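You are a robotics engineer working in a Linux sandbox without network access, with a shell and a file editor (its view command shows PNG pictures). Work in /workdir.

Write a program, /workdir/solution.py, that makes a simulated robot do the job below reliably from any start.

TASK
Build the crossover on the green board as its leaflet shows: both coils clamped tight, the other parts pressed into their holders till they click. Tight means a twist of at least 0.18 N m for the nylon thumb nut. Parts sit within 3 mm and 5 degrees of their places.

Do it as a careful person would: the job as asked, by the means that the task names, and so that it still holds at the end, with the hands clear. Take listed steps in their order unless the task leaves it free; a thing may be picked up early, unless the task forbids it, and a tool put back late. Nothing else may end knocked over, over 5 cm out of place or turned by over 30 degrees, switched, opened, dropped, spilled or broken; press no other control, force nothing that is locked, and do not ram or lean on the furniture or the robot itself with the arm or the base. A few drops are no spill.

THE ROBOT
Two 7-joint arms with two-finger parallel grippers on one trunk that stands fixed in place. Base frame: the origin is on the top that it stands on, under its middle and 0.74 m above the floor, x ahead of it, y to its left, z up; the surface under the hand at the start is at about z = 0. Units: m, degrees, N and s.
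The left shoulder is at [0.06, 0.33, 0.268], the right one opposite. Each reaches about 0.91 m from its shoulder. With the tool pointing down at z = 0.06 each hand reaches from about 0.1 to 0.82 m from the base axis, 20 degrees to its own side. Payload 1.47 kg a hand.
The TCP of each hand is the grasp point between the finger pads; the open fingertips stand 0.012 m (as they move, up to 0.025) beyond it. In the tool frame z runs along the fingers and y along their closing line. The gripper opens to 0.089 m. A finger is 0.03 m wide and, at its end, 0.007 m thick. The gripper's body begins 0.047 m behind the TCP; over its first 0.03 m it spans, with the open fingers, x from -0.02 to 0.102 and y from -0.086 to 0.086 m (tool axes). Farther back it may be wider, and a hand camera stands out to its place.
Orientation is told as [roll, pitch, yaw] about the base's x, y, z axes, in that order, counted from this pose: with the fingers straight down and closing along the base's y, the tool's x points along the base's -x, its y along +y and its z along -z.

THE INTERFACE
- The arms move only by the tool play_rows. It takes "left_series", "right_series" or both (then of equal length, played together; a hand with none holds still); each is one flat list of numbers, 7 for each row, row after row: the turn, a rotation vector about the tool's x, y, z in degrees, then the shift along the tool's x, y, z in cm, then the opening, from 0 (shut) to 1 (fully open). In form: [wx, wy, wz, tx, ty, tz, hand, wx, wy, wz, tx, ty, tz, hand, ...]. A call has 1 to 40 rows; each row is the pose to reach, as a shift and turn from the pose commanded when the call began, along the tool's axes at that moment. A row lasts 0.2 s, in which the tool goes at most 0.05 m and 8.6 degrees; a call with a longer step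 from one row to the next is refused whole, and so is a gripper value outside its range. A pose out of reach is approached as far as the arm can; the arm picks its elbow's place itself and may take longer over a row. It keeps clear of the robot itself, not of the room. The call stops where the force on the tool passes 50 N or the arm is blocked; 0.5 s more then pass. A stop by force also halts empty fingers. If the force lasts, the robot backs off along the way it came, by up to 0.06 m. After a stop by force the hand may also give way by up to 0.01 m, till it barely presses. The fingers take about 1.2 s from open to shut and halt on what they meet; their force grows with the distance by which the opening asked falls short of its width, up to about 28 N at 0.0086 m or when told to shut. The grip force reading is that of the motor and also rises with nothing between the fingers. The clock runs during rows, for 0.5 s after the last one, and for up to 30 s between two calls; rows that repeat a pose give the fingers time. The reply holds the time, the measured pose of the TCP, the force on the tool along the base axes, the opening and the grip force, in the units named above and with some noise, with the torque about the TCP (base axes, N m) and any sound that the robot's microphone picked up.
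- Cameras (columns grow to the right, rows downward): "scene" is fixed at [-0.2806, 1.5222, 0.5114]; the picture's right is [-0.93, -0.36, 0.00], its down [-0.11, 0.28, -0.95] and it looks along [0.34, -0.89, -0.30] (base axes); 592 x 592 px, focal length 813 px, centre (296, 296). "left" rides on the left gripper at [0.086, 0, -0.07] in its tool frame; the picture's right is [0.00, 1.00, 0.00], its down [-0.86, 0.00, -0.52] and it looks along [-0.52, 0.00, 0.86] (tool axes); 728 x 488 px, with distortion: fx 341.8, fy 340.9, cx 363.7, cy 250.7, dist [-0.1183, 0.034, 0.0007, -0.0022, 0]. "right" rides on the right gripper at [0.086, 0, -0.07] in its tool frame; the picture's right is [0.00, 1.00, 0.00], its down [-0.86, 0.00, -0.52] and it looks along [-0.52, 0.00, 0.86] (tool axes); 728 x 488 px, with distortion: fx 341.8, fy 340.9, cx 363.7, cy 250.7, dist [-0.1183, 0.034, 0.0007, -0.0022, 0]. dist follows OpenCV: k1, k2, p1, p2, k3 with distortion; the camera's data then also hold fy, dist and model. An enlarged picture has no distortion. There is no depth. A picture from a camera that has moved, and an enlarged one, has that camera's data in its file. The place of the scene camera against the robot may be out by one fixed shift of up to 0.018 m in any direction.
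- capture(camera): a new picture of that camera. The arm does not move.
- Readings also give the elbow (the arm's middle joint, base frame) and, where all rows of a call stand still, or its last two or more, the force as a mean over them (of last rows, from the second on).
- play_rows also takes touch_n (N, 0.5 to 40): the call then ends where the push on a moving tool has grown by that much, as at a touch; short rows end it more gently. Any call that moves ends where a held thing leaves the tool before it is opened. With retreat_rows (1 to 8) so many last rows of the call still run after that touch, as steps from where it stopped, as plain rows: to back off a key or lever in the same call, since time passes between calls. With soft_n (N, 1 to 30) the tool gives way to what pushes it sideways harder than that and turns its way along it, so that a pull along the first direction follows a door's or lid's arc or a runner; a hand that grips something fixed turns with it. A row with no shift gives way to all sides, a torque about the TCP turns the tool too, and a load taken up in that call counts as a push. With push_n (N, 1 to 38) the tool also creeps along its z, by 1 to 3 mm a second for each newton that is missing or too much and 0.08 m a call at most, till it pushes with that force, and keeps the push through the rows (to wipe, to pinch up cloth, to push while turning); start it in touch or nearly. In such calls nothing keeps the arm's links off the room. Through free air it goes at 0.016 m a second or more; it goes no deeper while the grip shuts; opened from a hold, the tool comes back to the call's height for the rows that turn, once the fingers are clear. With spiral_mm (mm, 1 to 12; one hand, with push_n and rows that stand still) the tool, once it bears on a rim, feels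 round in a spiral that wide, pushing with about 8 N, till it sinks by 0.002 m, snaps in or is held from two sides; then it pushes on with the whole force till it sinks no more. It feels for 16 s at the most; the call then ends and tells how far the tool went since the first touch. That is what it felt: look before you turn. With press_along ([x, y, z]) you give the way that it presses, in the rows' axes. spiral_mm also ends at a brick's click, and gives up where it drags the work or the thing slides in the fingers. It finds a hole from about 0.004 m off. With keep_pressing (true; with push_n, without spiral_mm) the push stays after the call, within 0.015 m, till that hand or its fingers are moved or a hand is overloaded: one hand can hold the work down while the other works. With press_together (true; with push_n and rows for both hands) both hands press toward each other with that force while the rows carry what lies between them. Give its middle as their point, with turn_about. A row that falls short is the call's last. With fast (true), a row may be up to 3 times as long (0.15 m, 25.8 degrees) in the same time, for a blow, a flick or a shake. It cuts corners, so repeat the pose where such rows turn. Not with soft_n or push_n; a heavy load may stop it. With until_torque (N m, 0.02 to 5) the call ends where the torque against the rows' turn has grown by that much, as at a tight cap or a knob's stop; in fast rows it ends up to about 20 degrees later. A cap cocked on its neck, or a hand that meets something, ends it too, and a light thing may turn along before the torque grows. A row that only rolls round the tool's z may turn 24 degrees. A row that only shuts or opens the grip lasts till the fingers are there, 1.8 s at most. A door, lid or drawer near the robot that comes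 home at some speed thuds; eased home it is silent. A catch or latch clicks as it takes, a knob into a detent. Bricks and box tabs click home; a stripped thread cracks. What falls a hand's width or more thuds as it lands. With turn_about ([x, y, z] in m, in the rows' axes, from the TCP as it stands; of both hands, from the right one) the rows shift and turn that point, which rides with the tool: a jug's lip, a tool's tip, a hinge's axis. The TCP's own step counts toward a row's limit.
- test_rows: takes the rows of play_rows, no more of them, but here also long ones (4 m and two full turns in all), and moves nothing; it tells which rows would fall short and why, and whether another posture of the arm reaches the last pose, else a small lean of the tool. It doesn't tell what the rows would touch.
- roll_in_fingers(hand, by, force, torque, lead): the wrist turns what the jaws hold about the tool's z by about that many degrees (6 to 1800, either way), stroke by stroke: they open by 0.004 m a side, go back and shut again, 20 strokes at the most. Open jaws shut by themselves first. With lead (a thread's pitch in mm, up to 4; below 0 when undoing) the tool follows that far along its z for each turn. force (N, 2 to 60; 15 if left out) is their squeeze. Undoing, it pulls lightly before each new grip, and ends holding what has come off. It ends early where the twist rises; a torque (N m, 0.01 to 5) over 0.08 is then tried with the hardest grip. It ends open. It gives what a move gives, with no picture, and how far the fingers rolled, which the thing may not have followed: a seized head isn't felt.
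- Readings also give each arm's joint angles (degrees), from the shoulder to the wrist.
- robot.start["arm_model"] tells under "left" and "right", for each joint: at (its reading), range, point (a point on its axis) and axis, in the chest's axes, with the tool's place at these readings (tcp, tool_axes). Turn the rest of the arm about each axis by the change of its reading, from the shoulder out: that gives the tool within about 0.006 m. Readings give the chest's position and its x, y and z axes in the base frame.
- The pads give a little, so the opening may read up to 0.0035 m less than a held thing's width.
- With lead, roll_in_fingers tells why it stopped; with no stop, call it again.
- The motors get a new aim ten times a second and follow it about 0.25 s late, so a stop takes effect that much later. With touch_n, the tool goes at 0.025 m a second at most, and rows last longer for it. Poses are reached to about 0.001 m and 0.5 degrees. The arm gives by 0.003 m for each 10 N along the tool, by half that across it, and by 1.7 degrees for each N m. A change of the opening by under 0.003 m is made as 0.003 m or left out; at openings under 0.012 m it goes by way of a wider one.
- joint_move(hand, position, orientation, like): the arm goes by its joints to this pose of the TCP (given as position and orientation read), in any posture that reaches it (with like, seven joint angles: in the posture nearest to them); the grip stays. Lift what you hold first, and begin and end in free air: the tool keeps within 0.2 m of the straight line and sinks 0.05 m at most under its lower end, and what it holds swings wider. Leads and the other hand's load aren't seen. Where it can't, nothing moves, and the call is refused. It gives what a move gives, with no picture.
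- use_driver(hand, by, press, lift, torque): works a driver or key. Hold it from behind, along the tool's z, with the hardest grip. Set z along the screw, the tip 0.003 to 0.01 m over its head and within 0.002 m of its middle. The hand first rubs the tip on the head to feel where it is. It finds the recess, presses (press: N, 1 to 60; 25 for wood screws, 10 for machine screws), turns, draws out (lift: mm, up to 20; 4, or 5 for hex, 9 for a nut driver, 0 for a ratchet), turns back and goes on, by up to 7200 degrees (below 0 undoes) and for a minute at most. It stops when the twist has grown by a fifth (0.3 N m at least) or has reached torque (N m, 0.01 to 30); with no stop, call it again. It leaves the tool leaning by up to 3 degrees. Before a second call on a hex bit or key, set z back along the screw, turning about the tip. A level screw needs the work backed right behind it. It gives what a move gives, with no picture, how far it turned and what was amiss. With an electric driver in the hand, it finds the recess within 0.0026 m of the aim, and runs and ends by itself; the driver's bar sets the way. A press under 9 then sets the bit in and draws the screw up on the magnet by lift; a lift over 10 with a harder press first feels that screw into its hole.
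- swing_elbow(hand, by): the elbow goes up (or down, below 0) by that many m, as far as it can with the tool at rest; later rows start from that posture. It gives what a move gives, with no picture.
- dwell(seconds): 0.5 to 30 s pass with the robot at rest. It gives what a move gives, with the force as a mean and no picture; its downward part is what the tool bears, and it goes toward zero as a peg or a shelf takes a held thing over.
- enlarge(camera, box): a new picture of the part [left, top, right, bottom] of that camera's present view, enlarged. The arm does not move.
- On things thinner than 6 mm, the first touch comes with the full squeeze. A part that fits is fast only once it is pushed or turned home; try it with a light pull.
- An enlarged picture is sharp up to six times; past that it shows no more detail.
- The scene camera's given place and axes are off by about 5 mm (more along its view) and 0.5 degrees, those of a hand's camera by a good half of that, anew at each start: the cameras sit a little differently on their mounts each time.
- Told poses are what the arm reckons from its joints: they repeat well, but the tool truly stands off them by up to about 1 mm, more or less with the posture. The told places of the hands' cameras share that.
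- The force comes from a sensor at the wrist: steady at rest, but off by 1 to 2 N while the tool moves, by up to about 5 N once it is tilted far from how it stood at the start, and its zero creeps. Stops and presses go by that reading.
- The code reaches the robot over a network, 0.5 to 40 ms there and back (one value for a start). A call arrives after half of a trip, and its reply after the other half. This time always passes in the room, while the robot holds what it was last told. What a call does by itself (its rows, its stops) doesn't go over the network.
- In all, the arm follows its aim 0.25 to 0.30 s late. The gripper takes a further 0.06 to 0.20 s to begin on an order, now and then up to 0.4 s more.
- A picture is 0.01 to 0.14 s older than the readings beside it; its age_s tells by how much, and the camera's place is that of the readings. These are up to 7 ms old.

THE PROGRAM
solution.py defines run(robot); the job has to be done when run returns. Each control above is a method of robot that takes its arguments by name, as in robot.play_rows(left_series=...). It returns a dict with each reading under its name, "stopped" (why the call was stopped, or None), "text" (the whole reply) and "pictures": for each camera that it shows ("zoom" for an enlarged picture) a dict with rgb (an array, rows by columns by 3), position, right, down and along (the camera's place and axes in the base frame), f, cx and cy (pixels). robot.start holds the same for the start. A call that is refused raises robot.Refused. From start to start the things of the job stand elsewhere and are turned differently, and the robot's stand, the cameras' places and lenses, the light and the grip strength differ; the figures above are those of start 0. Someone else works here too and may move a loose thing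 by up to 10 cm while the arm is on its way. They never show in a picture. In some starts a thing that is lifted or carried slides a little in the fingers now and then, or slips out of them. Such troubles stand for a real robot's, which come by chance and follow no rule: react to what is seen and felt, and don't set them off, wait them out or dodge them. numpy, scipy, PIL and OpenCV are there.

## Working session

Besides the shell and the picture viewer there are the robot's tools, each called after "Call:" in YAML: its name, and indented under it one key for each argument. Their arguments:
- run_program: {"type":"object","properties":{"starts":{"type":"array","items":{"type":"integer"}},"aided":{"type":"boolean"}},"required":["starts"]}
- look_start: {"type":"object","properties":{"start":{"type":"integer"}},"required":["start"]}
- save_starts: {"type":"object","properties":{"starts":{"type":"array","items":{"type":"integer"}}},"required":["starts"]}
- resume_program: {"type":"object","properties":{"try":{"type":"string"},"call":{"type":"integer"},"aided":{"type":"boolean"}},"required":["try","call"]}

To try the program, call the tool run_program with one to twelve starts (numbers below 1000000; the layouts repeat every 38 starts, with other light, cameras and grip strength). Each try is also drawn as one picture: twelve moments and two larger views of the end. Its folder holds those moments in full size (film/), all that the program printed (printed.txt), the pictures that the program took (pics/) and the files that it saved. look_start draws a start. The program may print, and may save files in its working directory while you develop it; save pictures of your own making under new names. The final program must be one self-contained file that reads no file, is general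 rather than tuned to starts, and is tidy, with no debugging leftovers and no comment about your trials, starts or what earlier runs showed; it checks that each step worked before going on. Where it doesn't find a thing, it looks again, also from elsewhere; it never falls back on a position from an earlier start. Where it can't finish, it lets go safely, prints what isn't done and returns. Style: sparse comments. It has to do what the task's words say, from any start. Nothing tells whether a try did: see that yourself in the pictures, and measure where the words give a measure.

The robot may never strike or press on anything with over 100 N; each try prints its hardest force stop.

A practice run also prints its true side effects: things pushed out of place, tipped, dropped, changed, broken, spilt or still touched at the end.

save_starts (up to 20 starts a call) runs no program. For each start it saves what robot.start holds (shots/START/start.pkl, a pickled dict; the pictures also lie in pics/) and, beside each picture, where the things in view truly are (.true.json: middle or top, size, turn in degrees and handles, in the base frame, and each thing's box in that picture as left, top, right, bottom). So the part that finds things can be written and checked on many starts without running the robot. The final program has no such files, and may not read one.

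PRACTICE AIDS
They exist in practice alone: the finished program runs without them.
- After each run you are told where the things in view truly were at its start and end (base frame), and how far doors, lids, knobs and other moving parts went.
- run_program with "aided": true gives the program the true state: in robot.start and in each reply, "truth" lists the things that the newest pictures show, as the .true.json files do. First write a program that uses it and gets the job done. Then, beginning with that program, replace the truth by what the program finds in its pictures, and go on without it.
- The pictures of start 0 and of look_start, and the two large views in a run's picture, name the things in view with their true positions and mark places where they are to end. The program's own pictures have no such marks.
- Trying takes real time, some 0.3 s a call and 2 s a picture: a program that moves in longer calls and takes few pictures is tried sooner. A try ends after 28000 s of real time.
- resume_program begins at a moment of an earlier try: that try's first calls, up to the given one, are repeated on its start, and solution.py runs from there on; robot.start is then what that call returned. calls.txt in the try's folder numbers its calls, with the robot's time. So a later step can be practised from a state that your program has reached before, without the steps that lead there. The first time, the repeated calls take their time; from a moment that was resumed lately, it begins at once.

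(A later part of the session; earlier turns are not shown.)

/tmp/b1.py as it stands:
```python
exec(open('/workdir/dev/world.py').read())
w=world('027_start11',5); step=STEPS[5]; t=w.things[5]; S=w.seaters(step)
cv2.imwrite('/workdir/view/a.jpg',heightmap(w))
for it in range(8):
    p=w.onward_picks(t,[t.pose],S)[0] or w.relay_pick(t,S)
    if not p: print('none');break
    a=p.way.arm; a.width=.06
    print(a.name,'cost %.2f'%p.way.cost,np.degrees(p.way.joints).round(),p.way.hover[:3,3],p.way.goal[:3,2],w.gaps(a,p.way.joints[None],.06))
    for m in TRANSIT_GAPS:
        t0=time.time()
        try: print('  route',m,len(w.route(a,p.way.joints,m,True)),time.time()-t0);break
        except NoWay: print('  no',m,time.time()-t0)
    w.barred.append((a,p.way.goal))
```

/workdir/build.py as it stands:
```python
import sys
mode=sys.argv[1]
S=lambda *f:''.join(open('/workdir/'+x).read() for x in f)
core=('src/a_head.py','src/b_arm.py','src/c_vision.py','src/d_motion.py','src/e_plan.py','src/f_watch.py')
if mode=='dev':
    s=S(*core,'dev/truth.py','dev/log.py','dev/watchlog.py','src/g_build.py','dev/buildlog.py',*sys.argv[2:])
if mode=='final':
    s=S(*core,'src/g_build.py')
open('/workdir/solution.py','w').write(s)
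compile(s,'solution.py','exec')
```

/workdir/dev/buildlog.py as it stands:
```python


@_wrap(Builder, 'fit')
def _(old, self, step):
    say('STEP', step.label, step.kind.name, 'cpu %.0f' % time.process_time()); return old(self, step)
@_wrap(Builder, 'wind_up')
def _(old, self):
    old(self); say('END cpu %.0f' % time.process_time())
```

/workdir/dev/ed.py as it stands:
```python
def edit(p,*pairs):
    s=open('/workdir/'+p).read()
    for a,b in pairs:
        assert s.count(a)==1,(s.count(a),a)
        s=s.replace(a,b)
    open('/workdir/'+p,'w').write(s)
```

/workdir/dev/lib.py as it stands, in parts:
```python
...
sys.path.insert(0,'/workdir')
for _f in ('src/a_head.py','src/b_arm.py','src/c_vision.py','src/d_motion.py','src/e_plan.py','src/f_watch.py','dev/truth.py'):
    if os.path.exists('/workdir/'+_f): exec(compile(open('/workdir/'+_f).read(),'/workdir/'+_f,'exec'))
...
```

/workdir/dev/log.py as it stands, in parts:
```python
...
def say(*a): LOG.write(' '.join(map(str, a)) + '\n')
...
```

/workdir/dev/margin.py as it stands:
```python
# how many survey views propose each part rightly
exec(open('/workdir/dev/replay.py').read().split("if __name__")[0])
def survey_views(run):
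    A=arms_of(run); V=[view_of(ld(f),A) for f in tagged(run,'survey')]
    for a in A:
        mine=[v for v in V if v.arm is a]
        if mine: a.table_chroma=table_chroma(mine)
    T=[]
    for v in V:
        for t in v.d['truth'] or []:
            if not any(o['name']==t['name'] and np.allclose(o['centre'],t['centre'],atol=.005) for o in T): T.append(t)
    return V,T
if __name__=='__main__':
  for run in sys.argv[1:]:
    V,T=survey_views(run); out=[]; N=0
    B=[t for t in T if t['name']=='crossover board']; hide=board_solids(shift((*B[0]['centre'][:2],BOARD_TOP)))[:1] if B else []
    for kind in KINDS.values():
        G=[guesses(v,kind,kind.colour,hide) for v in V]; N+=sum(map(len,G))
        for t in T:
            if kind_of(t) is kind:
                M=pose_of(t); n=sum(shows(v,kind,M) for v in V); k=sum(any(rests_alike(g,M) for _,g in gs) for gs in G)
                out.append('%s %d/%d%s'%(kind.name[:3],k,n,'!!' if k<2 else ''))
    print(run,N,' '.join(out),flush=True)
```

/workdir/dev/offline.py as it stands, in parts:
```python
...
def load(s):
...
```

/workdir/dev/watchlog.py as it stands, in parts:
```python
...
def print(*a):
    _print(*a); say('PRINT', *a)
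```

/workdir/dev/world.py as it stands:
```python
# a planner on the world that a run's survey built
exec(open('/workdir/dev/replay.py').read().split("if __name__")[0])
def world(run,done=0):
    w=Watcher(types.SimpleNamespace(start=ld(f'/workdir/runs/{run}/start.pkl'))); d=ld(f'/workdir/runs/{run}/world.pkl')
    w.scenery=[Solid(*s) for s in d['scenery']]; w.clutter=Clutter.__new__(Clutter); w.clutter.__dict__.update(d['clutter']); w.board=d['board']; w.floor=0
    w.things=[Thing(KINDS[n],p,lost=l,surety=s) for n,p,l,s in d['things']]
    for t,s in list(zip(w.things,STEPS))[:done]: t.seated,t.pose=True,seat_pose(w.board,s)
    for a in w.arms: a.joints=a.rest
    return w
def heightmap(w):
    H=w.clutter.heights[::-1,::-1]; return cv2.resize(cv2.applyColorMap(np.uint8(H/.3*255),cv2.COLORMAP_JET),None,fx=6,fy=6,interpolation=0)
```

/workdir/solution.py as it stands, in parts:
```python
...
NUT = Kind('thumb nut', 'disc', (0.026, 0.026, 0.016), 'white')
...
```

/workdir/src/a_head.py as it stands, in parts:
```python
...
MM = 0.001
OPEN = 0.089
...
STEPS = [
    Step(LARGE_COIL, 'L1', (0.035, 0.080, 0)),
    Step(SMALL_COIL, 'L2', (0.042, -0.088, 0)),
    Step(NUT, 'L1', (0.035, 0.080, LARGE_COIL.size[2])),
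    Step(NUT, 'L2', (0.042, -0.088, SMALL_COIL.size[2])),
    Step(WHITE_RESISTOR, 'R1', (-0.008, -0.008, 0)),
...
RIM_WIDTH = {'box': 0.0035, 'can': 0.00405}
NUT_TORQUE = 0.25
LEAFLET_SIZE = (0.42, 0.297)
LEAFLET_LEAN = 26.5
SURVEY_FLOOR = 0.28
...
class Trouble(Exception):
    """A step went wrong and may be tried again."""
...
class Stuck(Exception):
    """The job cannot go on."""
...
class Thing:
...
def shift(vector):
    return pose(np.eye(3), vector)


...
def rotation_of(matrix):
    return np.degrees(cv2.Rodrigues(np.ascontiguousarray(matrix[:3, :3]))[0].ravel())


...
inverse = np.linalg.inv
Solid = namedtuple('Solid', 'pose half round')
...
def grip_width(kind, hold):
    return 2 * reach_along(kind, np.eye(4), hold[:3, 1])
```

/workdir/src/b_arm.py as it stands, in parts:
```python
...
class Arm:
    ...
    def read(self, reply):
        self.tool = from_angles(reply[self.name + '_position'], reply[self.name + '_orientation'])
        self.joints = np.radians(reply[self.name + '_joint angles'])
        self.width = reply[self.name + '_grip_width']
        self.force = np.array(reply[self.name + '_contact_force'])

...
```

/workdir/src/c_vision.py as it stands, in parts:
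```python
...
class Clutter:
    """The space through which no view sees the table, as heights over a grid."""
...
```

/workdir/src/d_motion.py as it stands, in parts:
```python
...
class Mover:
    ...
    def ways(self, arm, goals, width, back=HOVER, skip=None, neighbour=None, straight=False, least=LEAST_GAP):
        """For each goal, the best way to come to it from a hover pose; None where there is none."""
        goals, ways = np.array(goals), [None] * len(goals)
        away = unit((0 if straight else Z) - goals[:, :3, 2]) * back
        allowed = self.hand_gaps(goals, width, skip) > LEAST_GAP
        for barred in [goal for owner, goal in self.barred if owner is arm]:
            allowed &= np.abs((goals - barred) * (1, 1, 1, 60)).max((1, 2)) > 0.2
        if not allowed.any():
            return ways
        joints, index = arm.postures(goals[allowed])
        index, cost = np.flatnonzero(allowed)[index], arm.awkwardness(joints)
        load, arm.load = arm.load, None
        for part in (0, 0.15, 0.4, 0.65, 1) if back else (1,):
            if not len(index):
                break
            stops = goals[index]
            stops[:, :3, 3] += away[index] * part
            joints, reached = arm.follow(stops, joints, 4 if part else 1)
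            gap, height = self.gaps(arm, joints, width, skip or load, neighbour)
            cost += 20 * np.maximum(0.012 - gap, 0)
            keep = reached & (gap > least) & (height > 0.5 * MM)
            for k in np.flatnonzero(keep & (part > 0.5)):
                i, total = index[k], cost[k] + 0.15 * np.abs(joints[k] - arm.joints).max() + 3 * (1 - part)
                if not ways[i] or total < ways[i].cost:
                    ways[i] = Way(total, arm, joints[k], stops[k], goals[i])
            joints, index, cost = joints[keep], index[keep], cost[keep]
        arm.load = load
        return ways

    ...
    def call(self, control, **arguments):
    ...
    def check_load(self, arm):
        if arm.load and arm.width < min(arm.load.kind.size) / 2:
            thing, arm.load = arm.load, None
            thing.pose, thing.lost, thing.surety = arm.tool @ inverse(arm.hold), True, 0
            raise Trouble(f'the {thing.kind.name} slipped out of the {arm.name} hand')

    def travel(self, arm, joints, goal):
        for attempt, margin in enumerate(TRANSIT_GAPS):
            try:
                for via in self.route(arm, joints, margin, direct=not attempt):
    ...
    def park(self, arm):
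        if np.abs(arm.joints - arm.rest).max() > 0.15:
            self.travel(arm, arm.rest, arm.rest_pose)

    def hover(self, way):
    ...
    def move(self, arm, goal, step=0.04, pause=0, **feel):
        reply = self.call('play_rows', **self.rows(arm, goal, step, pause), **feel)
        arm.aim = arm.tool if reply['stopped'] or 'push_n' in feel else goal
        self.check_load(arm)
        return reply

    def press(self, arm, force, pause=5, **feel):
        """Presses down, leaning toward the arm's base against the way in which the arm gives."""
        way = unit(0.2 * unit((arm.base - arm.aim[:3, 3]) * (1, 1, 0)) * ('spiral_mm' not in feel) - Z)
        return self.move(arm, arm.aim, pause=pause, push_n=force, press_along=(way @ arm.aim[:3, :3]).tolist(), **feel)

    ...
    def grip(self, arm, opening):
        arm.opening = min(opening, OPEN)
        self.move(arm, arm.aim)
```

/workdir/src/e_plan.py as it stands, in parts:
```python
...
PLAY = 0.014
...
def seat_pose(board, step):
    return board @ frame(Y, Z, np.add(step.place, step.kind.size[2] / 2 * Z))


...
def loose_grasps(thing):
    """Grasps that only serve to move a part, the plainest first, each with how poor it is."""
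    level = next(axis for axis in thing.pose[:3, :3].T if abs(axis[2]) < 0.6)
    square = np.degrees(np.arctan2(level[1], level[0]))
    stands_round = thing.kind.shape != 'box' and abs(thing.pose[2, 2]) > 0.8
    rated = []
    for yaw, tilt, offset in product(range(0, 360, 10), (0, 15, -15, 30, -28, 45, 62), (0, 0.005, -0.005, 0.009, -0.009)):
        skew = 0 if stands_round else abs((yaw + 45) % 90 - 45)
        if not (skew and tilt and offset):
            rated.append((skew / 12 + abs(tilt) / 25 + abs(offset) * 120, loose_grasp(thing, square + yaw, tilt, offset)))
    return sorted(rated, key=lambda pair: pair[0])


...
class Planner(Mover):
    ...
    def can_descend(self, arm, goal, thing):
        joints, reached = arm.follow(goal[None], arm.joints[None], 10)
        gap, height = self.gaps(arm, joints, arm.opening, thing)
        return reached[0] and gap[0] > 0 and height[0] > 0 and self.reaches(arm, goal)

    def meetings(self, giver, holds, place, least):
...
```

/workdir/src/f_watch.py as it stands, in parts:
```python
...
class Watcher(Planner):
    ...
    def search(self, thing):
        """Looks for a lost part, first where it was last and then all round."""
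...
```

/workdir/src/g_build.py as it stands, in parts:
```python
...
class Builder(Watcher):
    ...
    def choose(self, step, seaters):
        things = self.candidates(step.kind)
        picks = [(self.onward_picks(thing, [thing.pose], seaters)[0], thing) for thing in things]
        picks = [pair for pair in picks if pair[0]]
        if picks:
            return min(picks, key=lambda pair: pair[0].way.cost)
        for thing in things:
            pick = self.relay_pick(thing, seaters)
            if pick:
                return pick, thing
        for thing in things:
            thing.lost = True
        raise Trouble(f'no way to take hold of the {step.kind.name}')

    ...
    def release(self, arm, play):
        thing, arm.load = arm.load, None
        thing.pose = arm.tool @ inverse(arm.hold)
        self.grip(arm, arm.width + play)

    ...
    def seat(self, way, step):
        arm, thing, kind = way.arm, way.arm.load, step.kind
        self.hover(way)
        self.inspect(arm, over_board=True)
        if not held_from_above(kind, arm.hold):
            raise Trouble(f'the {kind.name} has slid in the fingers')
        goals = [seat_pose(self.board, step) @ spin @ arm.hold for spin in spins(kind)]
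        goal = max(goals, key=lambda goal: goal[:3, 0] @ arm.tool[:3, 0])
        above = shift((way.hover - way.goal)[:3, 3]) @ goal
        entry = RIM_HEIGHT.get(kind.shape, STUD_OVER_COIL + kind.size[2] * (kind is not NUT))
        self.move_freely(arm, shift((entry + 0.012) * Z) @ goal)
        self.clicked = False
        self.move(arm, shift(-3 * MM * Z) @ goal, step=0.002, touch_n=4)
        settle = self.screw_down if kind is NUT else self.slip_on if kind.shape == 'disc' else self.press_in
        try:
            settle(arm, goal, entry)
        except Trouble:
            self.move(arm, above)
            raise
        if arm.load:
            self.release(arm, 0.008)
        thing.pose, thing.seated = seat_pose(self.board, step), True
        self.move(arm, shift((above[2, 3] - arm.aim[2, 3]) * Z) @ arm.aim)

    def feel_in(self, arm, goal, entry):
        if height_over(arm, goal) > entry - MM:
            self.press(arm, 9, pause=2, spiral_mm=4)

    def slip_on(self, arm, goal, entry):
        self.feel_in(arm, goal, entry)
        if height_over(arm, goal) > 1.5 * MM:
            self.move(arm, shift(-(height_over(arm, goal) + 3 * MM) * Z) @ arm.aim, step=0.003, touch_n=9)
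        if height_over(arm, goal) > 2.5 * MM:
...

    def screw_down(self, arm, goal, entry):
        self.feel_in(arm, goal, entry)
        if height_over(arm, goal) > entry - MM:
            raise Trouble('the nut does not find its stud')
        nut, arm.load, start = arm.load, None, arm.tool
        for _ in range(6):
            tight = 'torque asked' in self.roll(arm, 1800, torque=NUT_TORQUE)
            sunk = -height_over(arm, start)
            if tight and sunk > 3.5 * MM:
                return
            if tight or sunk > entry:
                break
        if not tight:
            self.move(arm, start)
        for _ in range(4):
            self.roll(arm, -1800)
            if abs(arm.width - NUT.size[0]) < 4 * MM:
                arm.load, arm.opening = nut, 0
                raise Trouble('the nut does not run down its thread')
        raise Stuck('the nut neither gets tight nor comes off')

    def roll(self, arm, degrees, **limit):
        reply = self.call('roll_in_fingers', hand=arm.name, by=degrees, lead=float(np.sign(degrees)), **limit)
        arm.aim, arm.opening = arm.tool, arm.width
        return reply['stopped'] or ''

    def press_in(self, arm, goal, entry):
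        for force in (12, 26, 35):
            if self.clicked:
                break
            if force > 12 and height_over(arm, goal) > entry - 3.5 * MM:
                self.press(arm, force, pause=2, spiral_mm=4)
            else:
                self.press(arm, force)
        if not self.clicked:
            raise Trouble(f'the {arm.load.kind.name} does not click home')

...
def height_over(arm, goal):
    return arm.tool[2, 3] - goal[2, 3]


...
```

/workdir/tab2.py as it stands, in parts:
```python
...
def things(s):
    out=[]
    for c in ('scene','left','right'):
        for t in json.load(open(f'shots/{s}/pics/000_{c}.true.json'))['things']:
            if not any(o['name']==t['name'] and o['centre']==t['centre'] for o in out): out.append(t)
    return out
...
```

View /workdir/view/a.jpg

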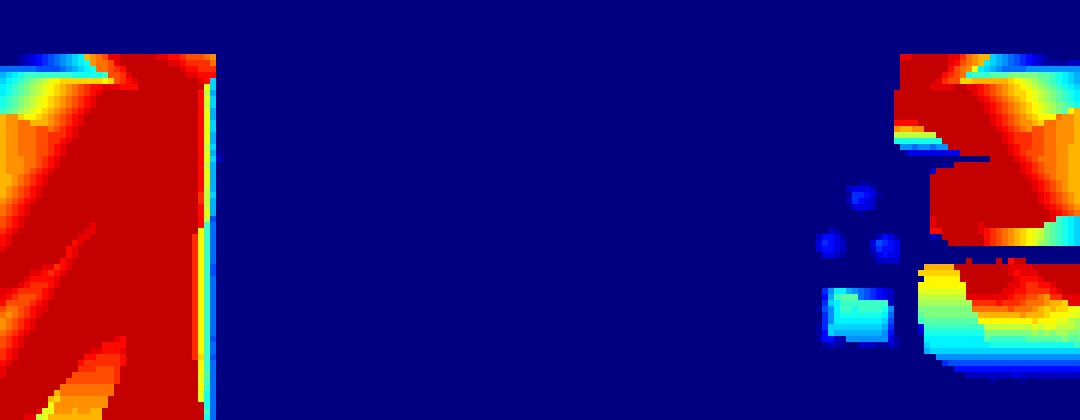

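```bash
cd /workdir && cat > dev/x11.py <<'EOF'


def load_world(w, run, done=0):
    d = pickle.load(open(f'/workdir/runs/{run}/world.pkl', 'rb')); K = {s.kind.name: s.kind for s in STEPS}
    w.scenery = [Solid(*s) for s in d['scenery']]; w.clutter = Clutter.__new__(Clutter); w.clutter.__dict__.update(d['clutter']); w.board = d['board']; w.floor = 0
    w.things = [Thing(K[n], p, lost=l, surety=s) for n, p, l, s in d['things']]
    for t, s in list(zip(w.things, STEPS))[:done]: t.seated, t.pose = True, seat_pose(w.board, s)
    for a, c in zip(w.arms, pickle.load(open(f'/workdir/runs/{run}/calib.pkl', 'rb'))): a.mount, a.table_chroma = c['mount'], c['table_chroma']


def run(robot):
    w = Builder(robot); load_world(w, '027_start11'); t = w.things[5]; out = []
    for a in w.arms: w.move(a, shift((.36 - a.tool[2, 3]) * Z) @ a.aim)
    for a in w.arms: w.park(a)
    G = loose_grasps(t)
    for a in w.arms[::-1]:
        ways = [(poor, w.ways(a, [g], grip_width(t.kind, inverse(t.pose) @ g) + PLAY, skip=t)[0]) for poor, g in G]
        ways = [(p, x) for p, x in ways if x]; say(a.name, len(ways))
        if a.name == 'right': w.hover(ways[0][1])
        for poor, way in ways[:120]:
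            width = grip_width(t.kind, inverse(t.pose) @ way.goal) + PLAY; rows = []
            for goal in (way.hover, way.goal):
                c = inverse(a.aim) @ goal; rows += [*rotation_of(c), *c[:3, 3] * 100, width / OPEN]
            r = robot.test_rows(**{a.name + '_series': [float(x) for x in rows]})
            say('T %.2f %.2f' % (poor, way.cost), np.degrees(way.joints).round(), way.goal[:3, 3] * 1000, way.goal[:3, 2] * 10, way.goal[:3, 0] * 10, 'w%.0f' % (width * 1000), r['text'].replace('\n', ' | '))
        w.park(a)
EOF
python3 build.py dev dev/x11.py
```

```text
(no output)
```

Call:
run_program:
  starts: [11]
  aided: true

```text
start 11: the program ran to its end; ended at 22 s after 20 calls; force stops 0; side effects: none; picture: runs/028_start11/film.png
truly, at the start (base frame, m): large coil middle [0.11, 0.136, 0.014], turned 64.0 degrees; nylon thumb nut middle [0.343, -0.23, 0.008], turned 14.0 degrees; nylon thumb nut middle [0.355, -0.124, 0.008], turned 87.0 degrees; ceramic resistor middle [0.246, 0.355, 0.007], turned 105.0 degrees; ceramic resistor middle [0.016, -0.25, 0.006], turned -140.0 degrees; terminal plug middle [0.282, -0.387, 0.007], turned 48.0 degrees; terminal plug middle [0.226, 0.237, 0.007], turned 76.0 degrees; film capacitor middle [0.265, 0.143, 0.008], turned -151.0 degrees; round capacitor middle [0.046, -0.131, 0.015], turned -58.0 degrees; round capacitor middle [-0.024, 0.173, 0.011], turned 102.0 degrees; crossover leaflet middle [0.498, -0.064, 0.133], turned -93.0 degrees; felt pad middle [0.365, -0.545, 0.01], turned 90.0 degrees; felt pad middle [0.285, -0.49, 0.01], turned 90.0 degrees; felt pad middle [0.28, -0.585, 0.01], turned 90.0 degrees; window brace middle [0.191, -0.535, 0.047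], turned -90.0 degrees; brace rack middle [0.165, -0.535, 0.014], turned -90.0 degrees
truly, at the end (base frame, m): large coil middle [0.11, 0.136, 0.014], turned 64.0 degrees; small coil middle [0.186, -0.375, 0.01], turned -65.0 degrees; nylon thumb nut middle [0.343, -0.23, 0.008], turned 14.0 degrees; nylon thumb nut middle [0.355, -0.124, 0.008], turned 87.0 degrees; ceramic resistor middle [0.246, 0.355, 0.007], turned 105.0 degrees; ceramic resistor middle [0.016, -0.25, 0.006], turned -140.0 degrees; terminal plug middle [0.282, -0.387, 0.007], turned 48.0 degrees; terminal plug middle [0.226, 0.237, 0.007], turned 76.0 degrees; film capacitor middle [0.061, -0.449, 0.011], turned 86.0 degrees; film capacitor middle [0.265, 0.143, 0.008], turned -151.0 degrees; round capacitor middle [0.046, -0.131, 0.015], turned -58.0 degrees; round capacitor middle [-0.024, 0.173, 0.011], turned 102.0 degrees; window brace middle [0.191, -0.535, 0.047], turned -90.0 degrees; window brace middle [0.139, -0.535, 0.047], turned -90.0 degrees; felt pad middle [0.28, -0.585, 0.01], turned 90.0 degrees; felt pad middle [0.285, -0.49, 0.01], turned 90.0 degrees
```

```bash
cd /workdir && sed 's/  */ /g' runs/028_start11/log.txt | cut -c1-520
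```

```text
 0.8 play_ l [500. 89.4 359. ] F [-0.5 0.2 -0.9] w88.9 g0 
 2.0 play_ r [ 430.7 -395.6 359.8] F [ 0. -0.1 -0.1] w88.9 g0 
 4.8 joint l [239.5 539.9 400.4] F [-0.1 -0.3 -0.1] w88.9 g0 [-50, -37, 0, 121, 0, 96, -59] 
 9.7 joint r [ 239.3 -540.3 399.8] F [ 0. -0.1 -0.2] w88.9 g0 [-50, -37, 0, 121, 0, 96, -59] 
right 6
 13.2 joint r [ 254.8 -230.1 255.3] F [ 0. -0.1 0.2] w88.9 g0 [55, -44, -20, 145, -12, 90, -20] 
 16.0 joint r [ 1.6 -231.9 112. ] F [ 0. -0.2 0.1] w88.9 g0 [159, -48, -38, 169, -23, 84, 19] 
T 1.12 1.58 [164. -51. -43. 169. -26. 85. 22.] [ 14.2 -247.6 29.3] [ 2.9 -3.7 -8.8] [-5.5 6.9 -4.7] w60 right hand would fall short: row 2 (row 2: the arm would meet the robot's body; short by 0.048 m and 0.0 degrees; no clear posture reaches the last pose from here; it does with the tool turned by [-17.0, 21.0, -14.0] degrees about the base axes)
T 1.72 0.51 [125. -39. 0. 169. -2. 77. -3.] [ 11.1 -243.7 29.3] [ 2.9 -3.7 -8.8] [-5.5 6.9 -4.7] w60 right hand would fall short: row 2 (row 2: the arm would meet the robot's body; short by 0.028 m and 0.0 degrees; no clear posture reaches the last pose from here; it does with the tool turned by [-17.0, 21.0, -14.0] degrees about the base axes)
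T 1.95 1.37 [158. -51. -43. 169. -24. 84. 26.] [ 14.8 -247.4 29. ] [ 2.3 -4.1 -8.8] [-4.2 7.7 -4.7] w62 right hand would fall short: row 2 (row 2: the arm would meet the robot's body; short by 0.015 m and 0.0 degrees; another posture of the arm reaches the last pose)
T 2.20 0.48 [125. -38. 0. 169. -2. 77. -3.] [ 8.6 -240.6 29.3] [ 2.9 -3.7 -8.8] [-5.5 6.9 -4.7] w60 every row is in reach
T 2.79 1.50 [152. -51. -43. 169. -23. 84. 29.] [ 15.3 -247.2 28.9] [ 1.5 -4.4 -8.8] [-2.8 8.4 -4.7] w63 every row is in reach
T 3.31 1.57 [-156. 24. -69. 144. 9. 90. 160.] [ 10.5 -245.2 25.6] [ 6.6 -5.8 -4.7] [ 3.5 -3.1 8.8] w62 right hand would fall short: row 2 (row 2: the arm would meet the robot's body; short by 0.028 m and 0.0 degrees; no clear posture reaches the last pose from here; it does with the tool turned by [-21.0, -9.0, -19.0] degrees about the base axes)
 19.0 joint r [ 253.3 -225.5 252.8] F [ 0. -0.1 -0.1] w88.9 g0 [53, -42, -17, 145, -10, 90, -22] 
 21.7 joint r [ 239.7 -539.8 399.9] F [-0.1 -0.2 0.2] w88.9 g0 [-50, -37, 0, 121, 0, 96, -60] 
left 6
T 1.12 1.85 [ 72. 56. 61. 89. 98. -71. 103.] [ 14.2 -247.6 29.3] [ 2.9 -3.7 -8.8] [-5.5 6.9 -4.7] w60 left hand would fall short: row 1, 2 (row 1: the arm would meet the robot's body; short by 0.572 m and 94.0 degrees; no clear posture reaches the last pose from here)
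T 1.72 1.68 [ 72. 56. 61. 90. 98. -71. 104.] [ 11.1 -243.7 29.3] [ 2.9 -3.7 -8.8] [-5.5 6.9 -4.7] w60 left hand would fall short: row 1, 2 (row 1: the arm would meet the robot's body; short by 0.57 m and 94.0 degrees; no clear posture reaches the last pose from here)
T 1.95 1.84 [ 67. 52. 62. 96. 98. -64. 97.] [ 14.8 -247.4 29. ] [ 2.3 -4.1 -8.8] [-4.2 7.7 -4.7] w62 left hand would fall short: row 1, 2 (row 1: the arm would meet the robot's body; short by 0.556 m and 85.0 degrees; another posture of the arm reaches the last pose)
T 2.20 1.65 [ 72. 55. 61. 91. 98. -71. 105.] [ 8.6 -240.6 29.3] [ 2.9 -3.7 -8.8] [-5.5 6.9 -4.7] w60 left hand would fall short: row 1, 2 (row 1: the arm would meet the robot's body; short by 0.581 m and 95.0 degrees; another posture of the arm reaches the last pose)
T 2.88 2.58 [ 158. 54. -61. 97. -172. -29. -118.] [ 6.9 -238.6 28.8] [ 4.4 -5.5 -7.1] [ 4.4 -5.5 7.1] w60 left hand would fall short: row 1, 2 (row 1: the arm would meet the robot's body; short by 0.232 m and 16.0 degrees; another posture of the arm reaches the last pose)
T 3.31 1.82 [168. 43. -59. 123. -56. 31. 130.] [ 10.5 -245.2 25.6] [ 6.6 -5.8 -4.7] [ 3.5 -3.1 8.8] w62 left hand would fall short: row 1, 2 (row 1: the arm would meet the robot's body; short by 0.282 m and 23.0 degrees; no clear posture reaches the last pose from here)
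```

```bash
cd /workdir && python3 - <<'EOF'
import re,glob
for f in sorted(glob.glob('runs/02[5-7]*/log.txt')):
    L=open(f).read().split('STEP ')
    for b in L:
        if 'thumb nut' in b[:14] and 'roll_' in b:
            ls=b.split('\n'); out=[]
            for i,l in enumerate(ls):
                m=re.search(r'\[\s*(\S+)\s+(\S+)\s+(\S+?)\s*\] F \[(.*?)\] w(\S+)',l)
                if not m: continue
                if "'touch_n': 5" in l: out.append('pick%.1f'%float(m[3]))
                if "'touch_n': 4" in l: out.append('T%.1f F[%s]'%(float(m[3]),re.sub(' +',' ',m[4])))
                if 'spiral' in l: out.append('S%.1f'%float(m[3]))
                if 'roll_' in l: out.append('%s>%.1f%s'%(re.search(r'rolled: (\S+)',l)[1],float(m[3]),'!' if 'stopped' in l else ''))
            print(f[5:16],b[:2],' '.join(out)[:190])
EOF
grep -rh "spiral_mm" runs/0[0-2]*/log.txt | grep -o "stopped in row.*" | sed 's/[0-9.]\+/N/g' | sort | uniq -c | sort -rn | head; grep -B6 -A8 "slipped" runs/027_start31/log.txt | sed 's/  */ /g' | cut -c1-260
```

```text
025_start13 L1 pick26.7 T81.8 F[-0.3 -0.1 0.6] 1160.0>79.8 900.0>76.3 105.0>75.6!
025_start13 L2 pick27.0 T73.7 F[0.1 0.1 0.8] 1130.0>71.0 900.0>68.0 133.0>67.5!
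025_start14 L1 pick27.6 T82.0 F[-0.7 -0.2 0.5] 1210.0>77.9 900.0>74.8 63.0>74.6!
025_start14 L2 pick26.7 T73.4 F[-0.8 -0.9 0.9] 1190.0>70.2 900.0>66.6 85.0>66.3!
026_start18 L1 pick27.4 T82.0 F[ 0.6 0.8 -0.8] 1070.0>78.6 900.0>76.0 205.0>75.1!
026_start18 L2 pick27.6 T74.2 F[0.4 0.8 0.5] 1160.0>69.6 900.0>66.8 108.0>66.6!
026_start21 L1 pick27.6 T82.3 F[ 0. -0.2 0. ] 950.0>79.6 910.0>76.4 308.0>75.1!
026_start21 L2 pick27.6 T73.3 F[-0.1 -0.3 0.6] 1210.0>68.5 880.0>66.4 84.0>66.9!
026_start23 L1 pick29.6 pick27.2 T81.8 F[-0.2 0.3 -0.1] 1210.0>77.9 950.0>75.2 10.0>74.8!
026_start23 L2 pick30.7 pick30.4 pick27.3 T74.4 F[0.2 0.2 0.1] 1190.0>71.2 900.0>67.5 84.0>67.1!
026_start25 L1 pick27.4 T82.5 F[ 1. 0.7 -1.8] 1020.0>80.6 900.0>77.8 363.0>75.3!
026_start25 L2 pick27.2 T74.0 F[ 2.1 1.1 -2.8] 890.0>72.1 940.0>70.3 363.0>69.5!
027_start11 L1 pick27.9 T82.5 F[-0.3 -0.3 0.5] 1140.0>78.9 900.0>76.8 131.0>75.3!
027_start11 L2 pick26.8 T74.8 F[-0.1 -1.1 0.5] 990.0>71.9 900.0>69.6 282.0>67.6!
027_start24 L1 pick27.5 T82.0 F[-0.2 -0.1 0.4] 1050.0>79.0 900.0>76.1 208.0>74.9!
027_start24 L2 pick27.2 T73.7 F[0.2 0.3 0.2] 1120.0>69.5 900.0>67.4 134.0>66.4!
027_start28 L1 pick27.3 T82.0 F[-0.2 0.2 0.5] 1210.0>79.2 950.0>75.2 11.0>74.8!
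027_start28 L2 pick27.2 T73.9 F[-0.2 0. 0.5] 1010.0>73.2 900.0>70.7 258.0>71.2! -981.0>72.8 -900.0>75.5 -360.0>80.1! pick26.8 T75.0 F[ 0. -2.5 -0.5] 210.0>74.3! 865.0>69.8 930.0>68.5 633.0>67.0 359.0>66.5!
027_start31 L1 pick27.0 T82.1 F[ 0. -0.1 0.5] 1050.0>79.6 900.0>77.5 206.0>77.3!
027_start31 L2 pick26.7 T73.5 F[ 0.2 -1.3 -0.8] 1000.0>69.9 900.0>67.1 282.0>66.3!
027_start35 L1 pick27.3 T82.1 F[ 0.8 -0.2 -2.3] 1210.0>79.1 960.0>76.4 179.0>76.0!
027_start35 L2 pick27.6 T76.1 F[-0.6 -3.8 -0.4] S74.6 1040.0>70.8 900.0>68.2 232.0>66.8!
027_start9/ L1 pick27.1 T82.2 F[ 1.1 0.6 -3.1] 1210.0>82.0 960.0>79.7 311.0>78.4!
027_start9/ L2 pick27.3 T74.1 F[-0.3 -0.2 0.2] 1060.0>70.5 900.0>67.9 208.0>67.6!
     20 stopped in row N (left hand): it sank and bears again, or is held from two sides; the commanded pose is now the measured one
      9 stopped in row N (right hand): it sank and bears again, or is held from two sides; the commanded pose is now the measured one
 pic 70 sight
 accept black capacitor merit 0.83 sure 24 err [-1. -0.1 0. ] dz0 dy0 tilt 90/90 MOVED 10
1028.8 play_ r [415.3 -42.7 112.2] F [ 0.6 -0.2 0.2] w36.0 g0 
1033.0 play_ r {'touch_n': 5} [415.5 -42.8 27.1] F [ 0.3 -0.4 0.4] w36.0 g0 
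1034.4 play_ r [415.5 -42.8 27.2] F [ 0.3 -0.4 0.6] w22.1 g28 
1035.6 play_ r [414.8 -42.8 111.9] F [ 0.2 -0.4 0.3] w0.0 g16 stopped in row 3 (right hand): the held thing left the tool; the commanded pose is now the measured one
PRINT C2: the black capacitor slipped out of the right hand
 SEARCH black capacitor [404.3 -49. 95.8]
1037.3 joint r [404.2 -48.8 199.8] F [ 0.3 -0.2 0.2] w0.0 g22 [38, -3, 1, 125, 0, 58, 39] 
1039.3 play_ r [404.2 -48.7 199.7] F [ 0.4 -0.2 0.3] w88.7 g0 
 pic 71 search
 accept black capacitor merit 0.75 sure 2 err [-0.6 0.3 0. ] dz0 dy0 tilt 90/90 MOVED 86
 FOUND [416.4 -41.7 11. ] err [-0.6 0.3 0. ] dz0 dy0 tilt 90/90 {'name': 'round capacitor', 'centre': [0.417, -0.042, 0.011], 'size': [0.022, 0.022, 0.036], 'yaw': -61.0, 'tilt': 90, 'foot_top_z': [-0.004, 0.026]}
1041.2 joint r [426.5 -36. 112.2] F [ 0.1 -0.4 0.2] w88.7 g0 [37, 9, 2, 126, -1, 45, 10] 
1042.7 play_ r [426.9 -35.7 112.3] F [ 0.4 -0.3 0.4] w35.7 g0 
```

```bash
cd /workdir && grep -m2 -A3 "roll_in" runs/027_start9/calls.txt | head; python3 - <<'EOF'
from dev.ed import edit
edit('src/d_motion.py',
("allowed &= np.abs((goals - barred) * (1, 1, 1, 60)).max((1, 2)) > 0.2","allowed &= np.abs((goals - barred) * (1, 1, 1, 50)).max((1, 2)) > 0.1"),
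("""        arm.aim = arm.tool if reply['stopped'] or 'push_n' in feel else goal
""","""        arm.aim = arm.tool if reply['stopped'] or 'push_n' in feel or 'short by' in reply['text'] else goal
"""))
edit('src/e_plan.py',
("""    for yaw, tilt, offset in product(range(0, 360, 10), (0, 15, -15, 30, -28, 45, 62), (0, 0.005, -0.005, 0.009, -0.009)):
""","""    for yaw, tilt, offset in product(range(0, 360, 10), (0, 15, -15, 30, -28, 45, 62), np.arange(-3, 4) * 0.004):
"""),
("if not (skew and tilt and offset):","if skew <= 10 or not (tilt and offset):"))
s=open('src/g_build.py').read()
i,j=s.index("    def screw_down"),s.index("    def press_in")
s=s[:i]+'''    def screw_down(self, arm, goal, entry):
        self.press(arm, 9, pause=2, spiral_mm=3)
        if height_over(arm, goal) > entry - MM:
            raise Trouble('the nut does not find its stud')
        nut, turned = arm.load, 0
        for _ in range(6):
            reply = self.roll(arm, nut, 1800, torque=NUT_TORQUE)
            turned += reply['fingers rolled']
            if 'torque asked' in reply['text']:
                if turned > NUT_LEAST_TURN:
                    return
                break
        for _ in range(4):
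            if 'still held' in self.roll(arm, nut, -1800)['text']:
                arm.load, arm.opening = nut, 0
                raise Trouble('the nut does not run down its thread')
        raise Stuck('the nut neither gets tight nor comes off')

    def roll(self, arm, nut, degrees, **limit):
        reply = self.call('roll_in_fingers', hand=arm.name, by=degrees, lead=float(np.sign(degrees)), **limit)
        arm.aim, arm.opening, arm.load = arm.tool, arm.width, nut
        self.check_load(arm)
        arm.load = None
        return reply

'''+s[j:]
open('src/g_build.py','w').write(s)
edit('src/g_build.py',
("""        try:
            settle(arm, goal, entry)
        except Trouble:
            self.move(arm, above)
            raise
        if arm.load:
            self.release(arm, 0.008)
        thing.pose, thing.seated = seat_pose(self.board, step), True
        self.move(arm, shift((above[2, 3] - arm.aim[2, 3]) * Z) @ arm.aim)

    def feel_in(self, arm, goal, entry):
        if height_over(arm, goal) > entry - MM:
            self.press(arm, 9, pause=2, spiral_mm=4)

    def slip_on(self, arm, goal, entry):
        self.feel_in(arm, goal, entry)
""","""        try:
            settle(arm, goal, entry)
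            if arm.load:
                self.release(arm, 0.008)
            thing.pose, thing.seated = seat_pose(self.board, step), True
        finally:
            self.move(arm, shift(-height_over(arm, above) * Z) @ arm.aim)

    def slip_on(self, arm, goal, entry):
        if height_over(arm, goal) > entry - MM:
            self.press(arm, 9, pause=2, spiral_mm=4)
"""),
("""        for thing in things:
            thing.lost = True
        raise Trouble(f'no way""","""        for thing in things:
            thing.lost, self.barred = True, []
        raise Trouble(f'no way"""))
edit('src/a_head.py',("NUT_TORQUE = 0.25\n","NUT_TORQUE = 0.25\nNUT_LEAST_TURN = 1700  # the thread takes six turns\n"))
edit('dev/log.py',("    return r\nMover.call","    if control[0] == 'r' and 'fingers rolled' not in r: say('KEYS', list(r))\n    return r\nMover.call"))
EOF
grep -l "fingers rolled" -r runs/0[01]*/ 2>/dev/null | head -3; grep -rn "rolled" dev/*.py | head -5
```

```text
90 239.4 s roll_in_fingers
91 300.4 s roll_in_fingers
92 335.9 s roll_in_fingers
93 337.2 s play_rows
94 340.0 s joint_move
runs/008_start1/printed.txt
runs/009_start1/printed.txt
runs/013_start1/log.txt
dev/log.py:13:    if control[0] == 'r' and 'fingers rolled' not in r: say('KEYS', list(r))
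```

```bash
cd /workdir && grep -n "rolled" runs/008_start1/printed.txt runs/008_start1/solution.py | head -4 | cut -c1-300; python3 - <<'EOF'
from dev.ed import edit
edit('src/d_motion.py',
("""        if arm.load and arm.width < min(arm.load.kind.size) / 2:
            thing, arm.load = arm.load, None
            thing.pose, thing.lost, thing.surety = arm.tool @ inverse(arm.hold), True, 0
            raise Trouble(f'the {thing.kind.name} slipped out of the {arm.name} hand')
""","""        if arm.load and arm.width < min(arm.load.kind.size) / 2:
            self.lose(arm, arm.load)

    @staticmethod
    def lose(arm, thing):
        arm.load, thing.pose, thing.lost, thing.surety = None, arm.tool @ inverse(arm.hold), True, 0
        raise Trouble(f'the {thing.kind.name} slipped out of the {arm.name} hand')
"""))
edit('src/g_build.py',
("""        arm.aim, arm.opening, arm.load = arm.tool, arm.width, nut
        self.check_load(arm)
        arm.load = None
        return reply
""","""        arm.aim, arm.opening = arm.tool, arm.width
        if arm.width < NUT.size[0] - 5 * MM:
            self.grip(arm, NUT.size[0] + PLAY)
            self.lose(arm, nut)
        return reply
"""),("        nut, turned = arm.load, 0\n","        nut, arm.load, turned = arm.load, None, 0\n"))
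edit('dev/buildlog.py',("    say('STEP', step.label,","""    os.makedirs('states', exist_ok=True)
    pickle.dump(dict(board=self.board, things=[(t.kind.name, t.pose, t.seated, t.lost, t.surety) for t in self.things], clutter=dict(self.clutter.__dict__, room=None)), open('states/%d.pkl' % STEPS.index(step), 'wb'))
    say('STEP', step.label,"""))
EOF
python3 build.py dev; python3 dev/undefined.py; python3 /tmp/b1.py 2>&1 | grep cost | cut -c1-150
```

```text
runs/008_start1/printed.txt:34:    > fingers rolled: 720.0
runs/008_start1/printed.txt:40:    > fingers rolled: 720.0
runs/008_start1/printed.txt:46:    > fingers rolled: 720.0
undefined [] []
unused ['leaflet_of']
right cost 2.13 [125. -39.   0. 170.  -2.  77.  -3.] [-0.001 -0.228  0.112] [ 0.294 -0.366 -0.883] (array([0.03]), array([0.087]))
right cost 2.70 [164. -51. -43. 169. -26.  85.  22.] [ 0.001 -0.232  0.112] [ 0.294 -0.366 -0.883] (array([0.026]), array([0.087]))
right cost 2.56 [125. -38.   0. 169.  -2.  77.  -3.] [-0.004 -0.225  0.112] [ 0.294 -0.366 -0.883] (array([0.034]), array([0.087]))
left cost 2.97 [ 72.  56.  61.  89.  98. -71. 103.] [ 0.001 -0.232  0.112] [ 0.294 -0.366 -0.883] (array([0.013]), array([0.087]))
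right cost 2.87 [119. -39.   0. 169.  -0.  77.  -0.] [ 0.003 -0.226  0.112] [ 0.226 -0.412 -0.883] (array([0.035]), array([0.087]))
left cost 3.30 [ 72.  56.  61.  90.  98. -71. 104.] [-0.001 -0.228  0.112] [ 0.294 -0.366 -0.883] (array([0.015]), array([0.087]))
right cost 3.32 [158. -51. -43. 169. -24.  84.  26.] [ 0.005 -0.229  0.112] [ 0.226 -0.412 -0.883] (array([0.031]), array([0.087]))
right cost 3.04 [125. -37.   0. 168.  -2.  76.  -3.] [-0.006 -0.222  0.112] [ 0.294 -0.366 -0.883] (array([0.037]), array([0.087]))
```

```bash
cd /workdir && python3 - <<'EOF'
from dev.ed import edit
edit('dev/log.py',("say('KEYS', list(r))","say('KEYS', list(r)); r['fingers rolled'] = float(r['text'].split('fingers rolled:')[1].split()[0])"))
EOF
python3 build.py dev
```

```text
(no output)
```

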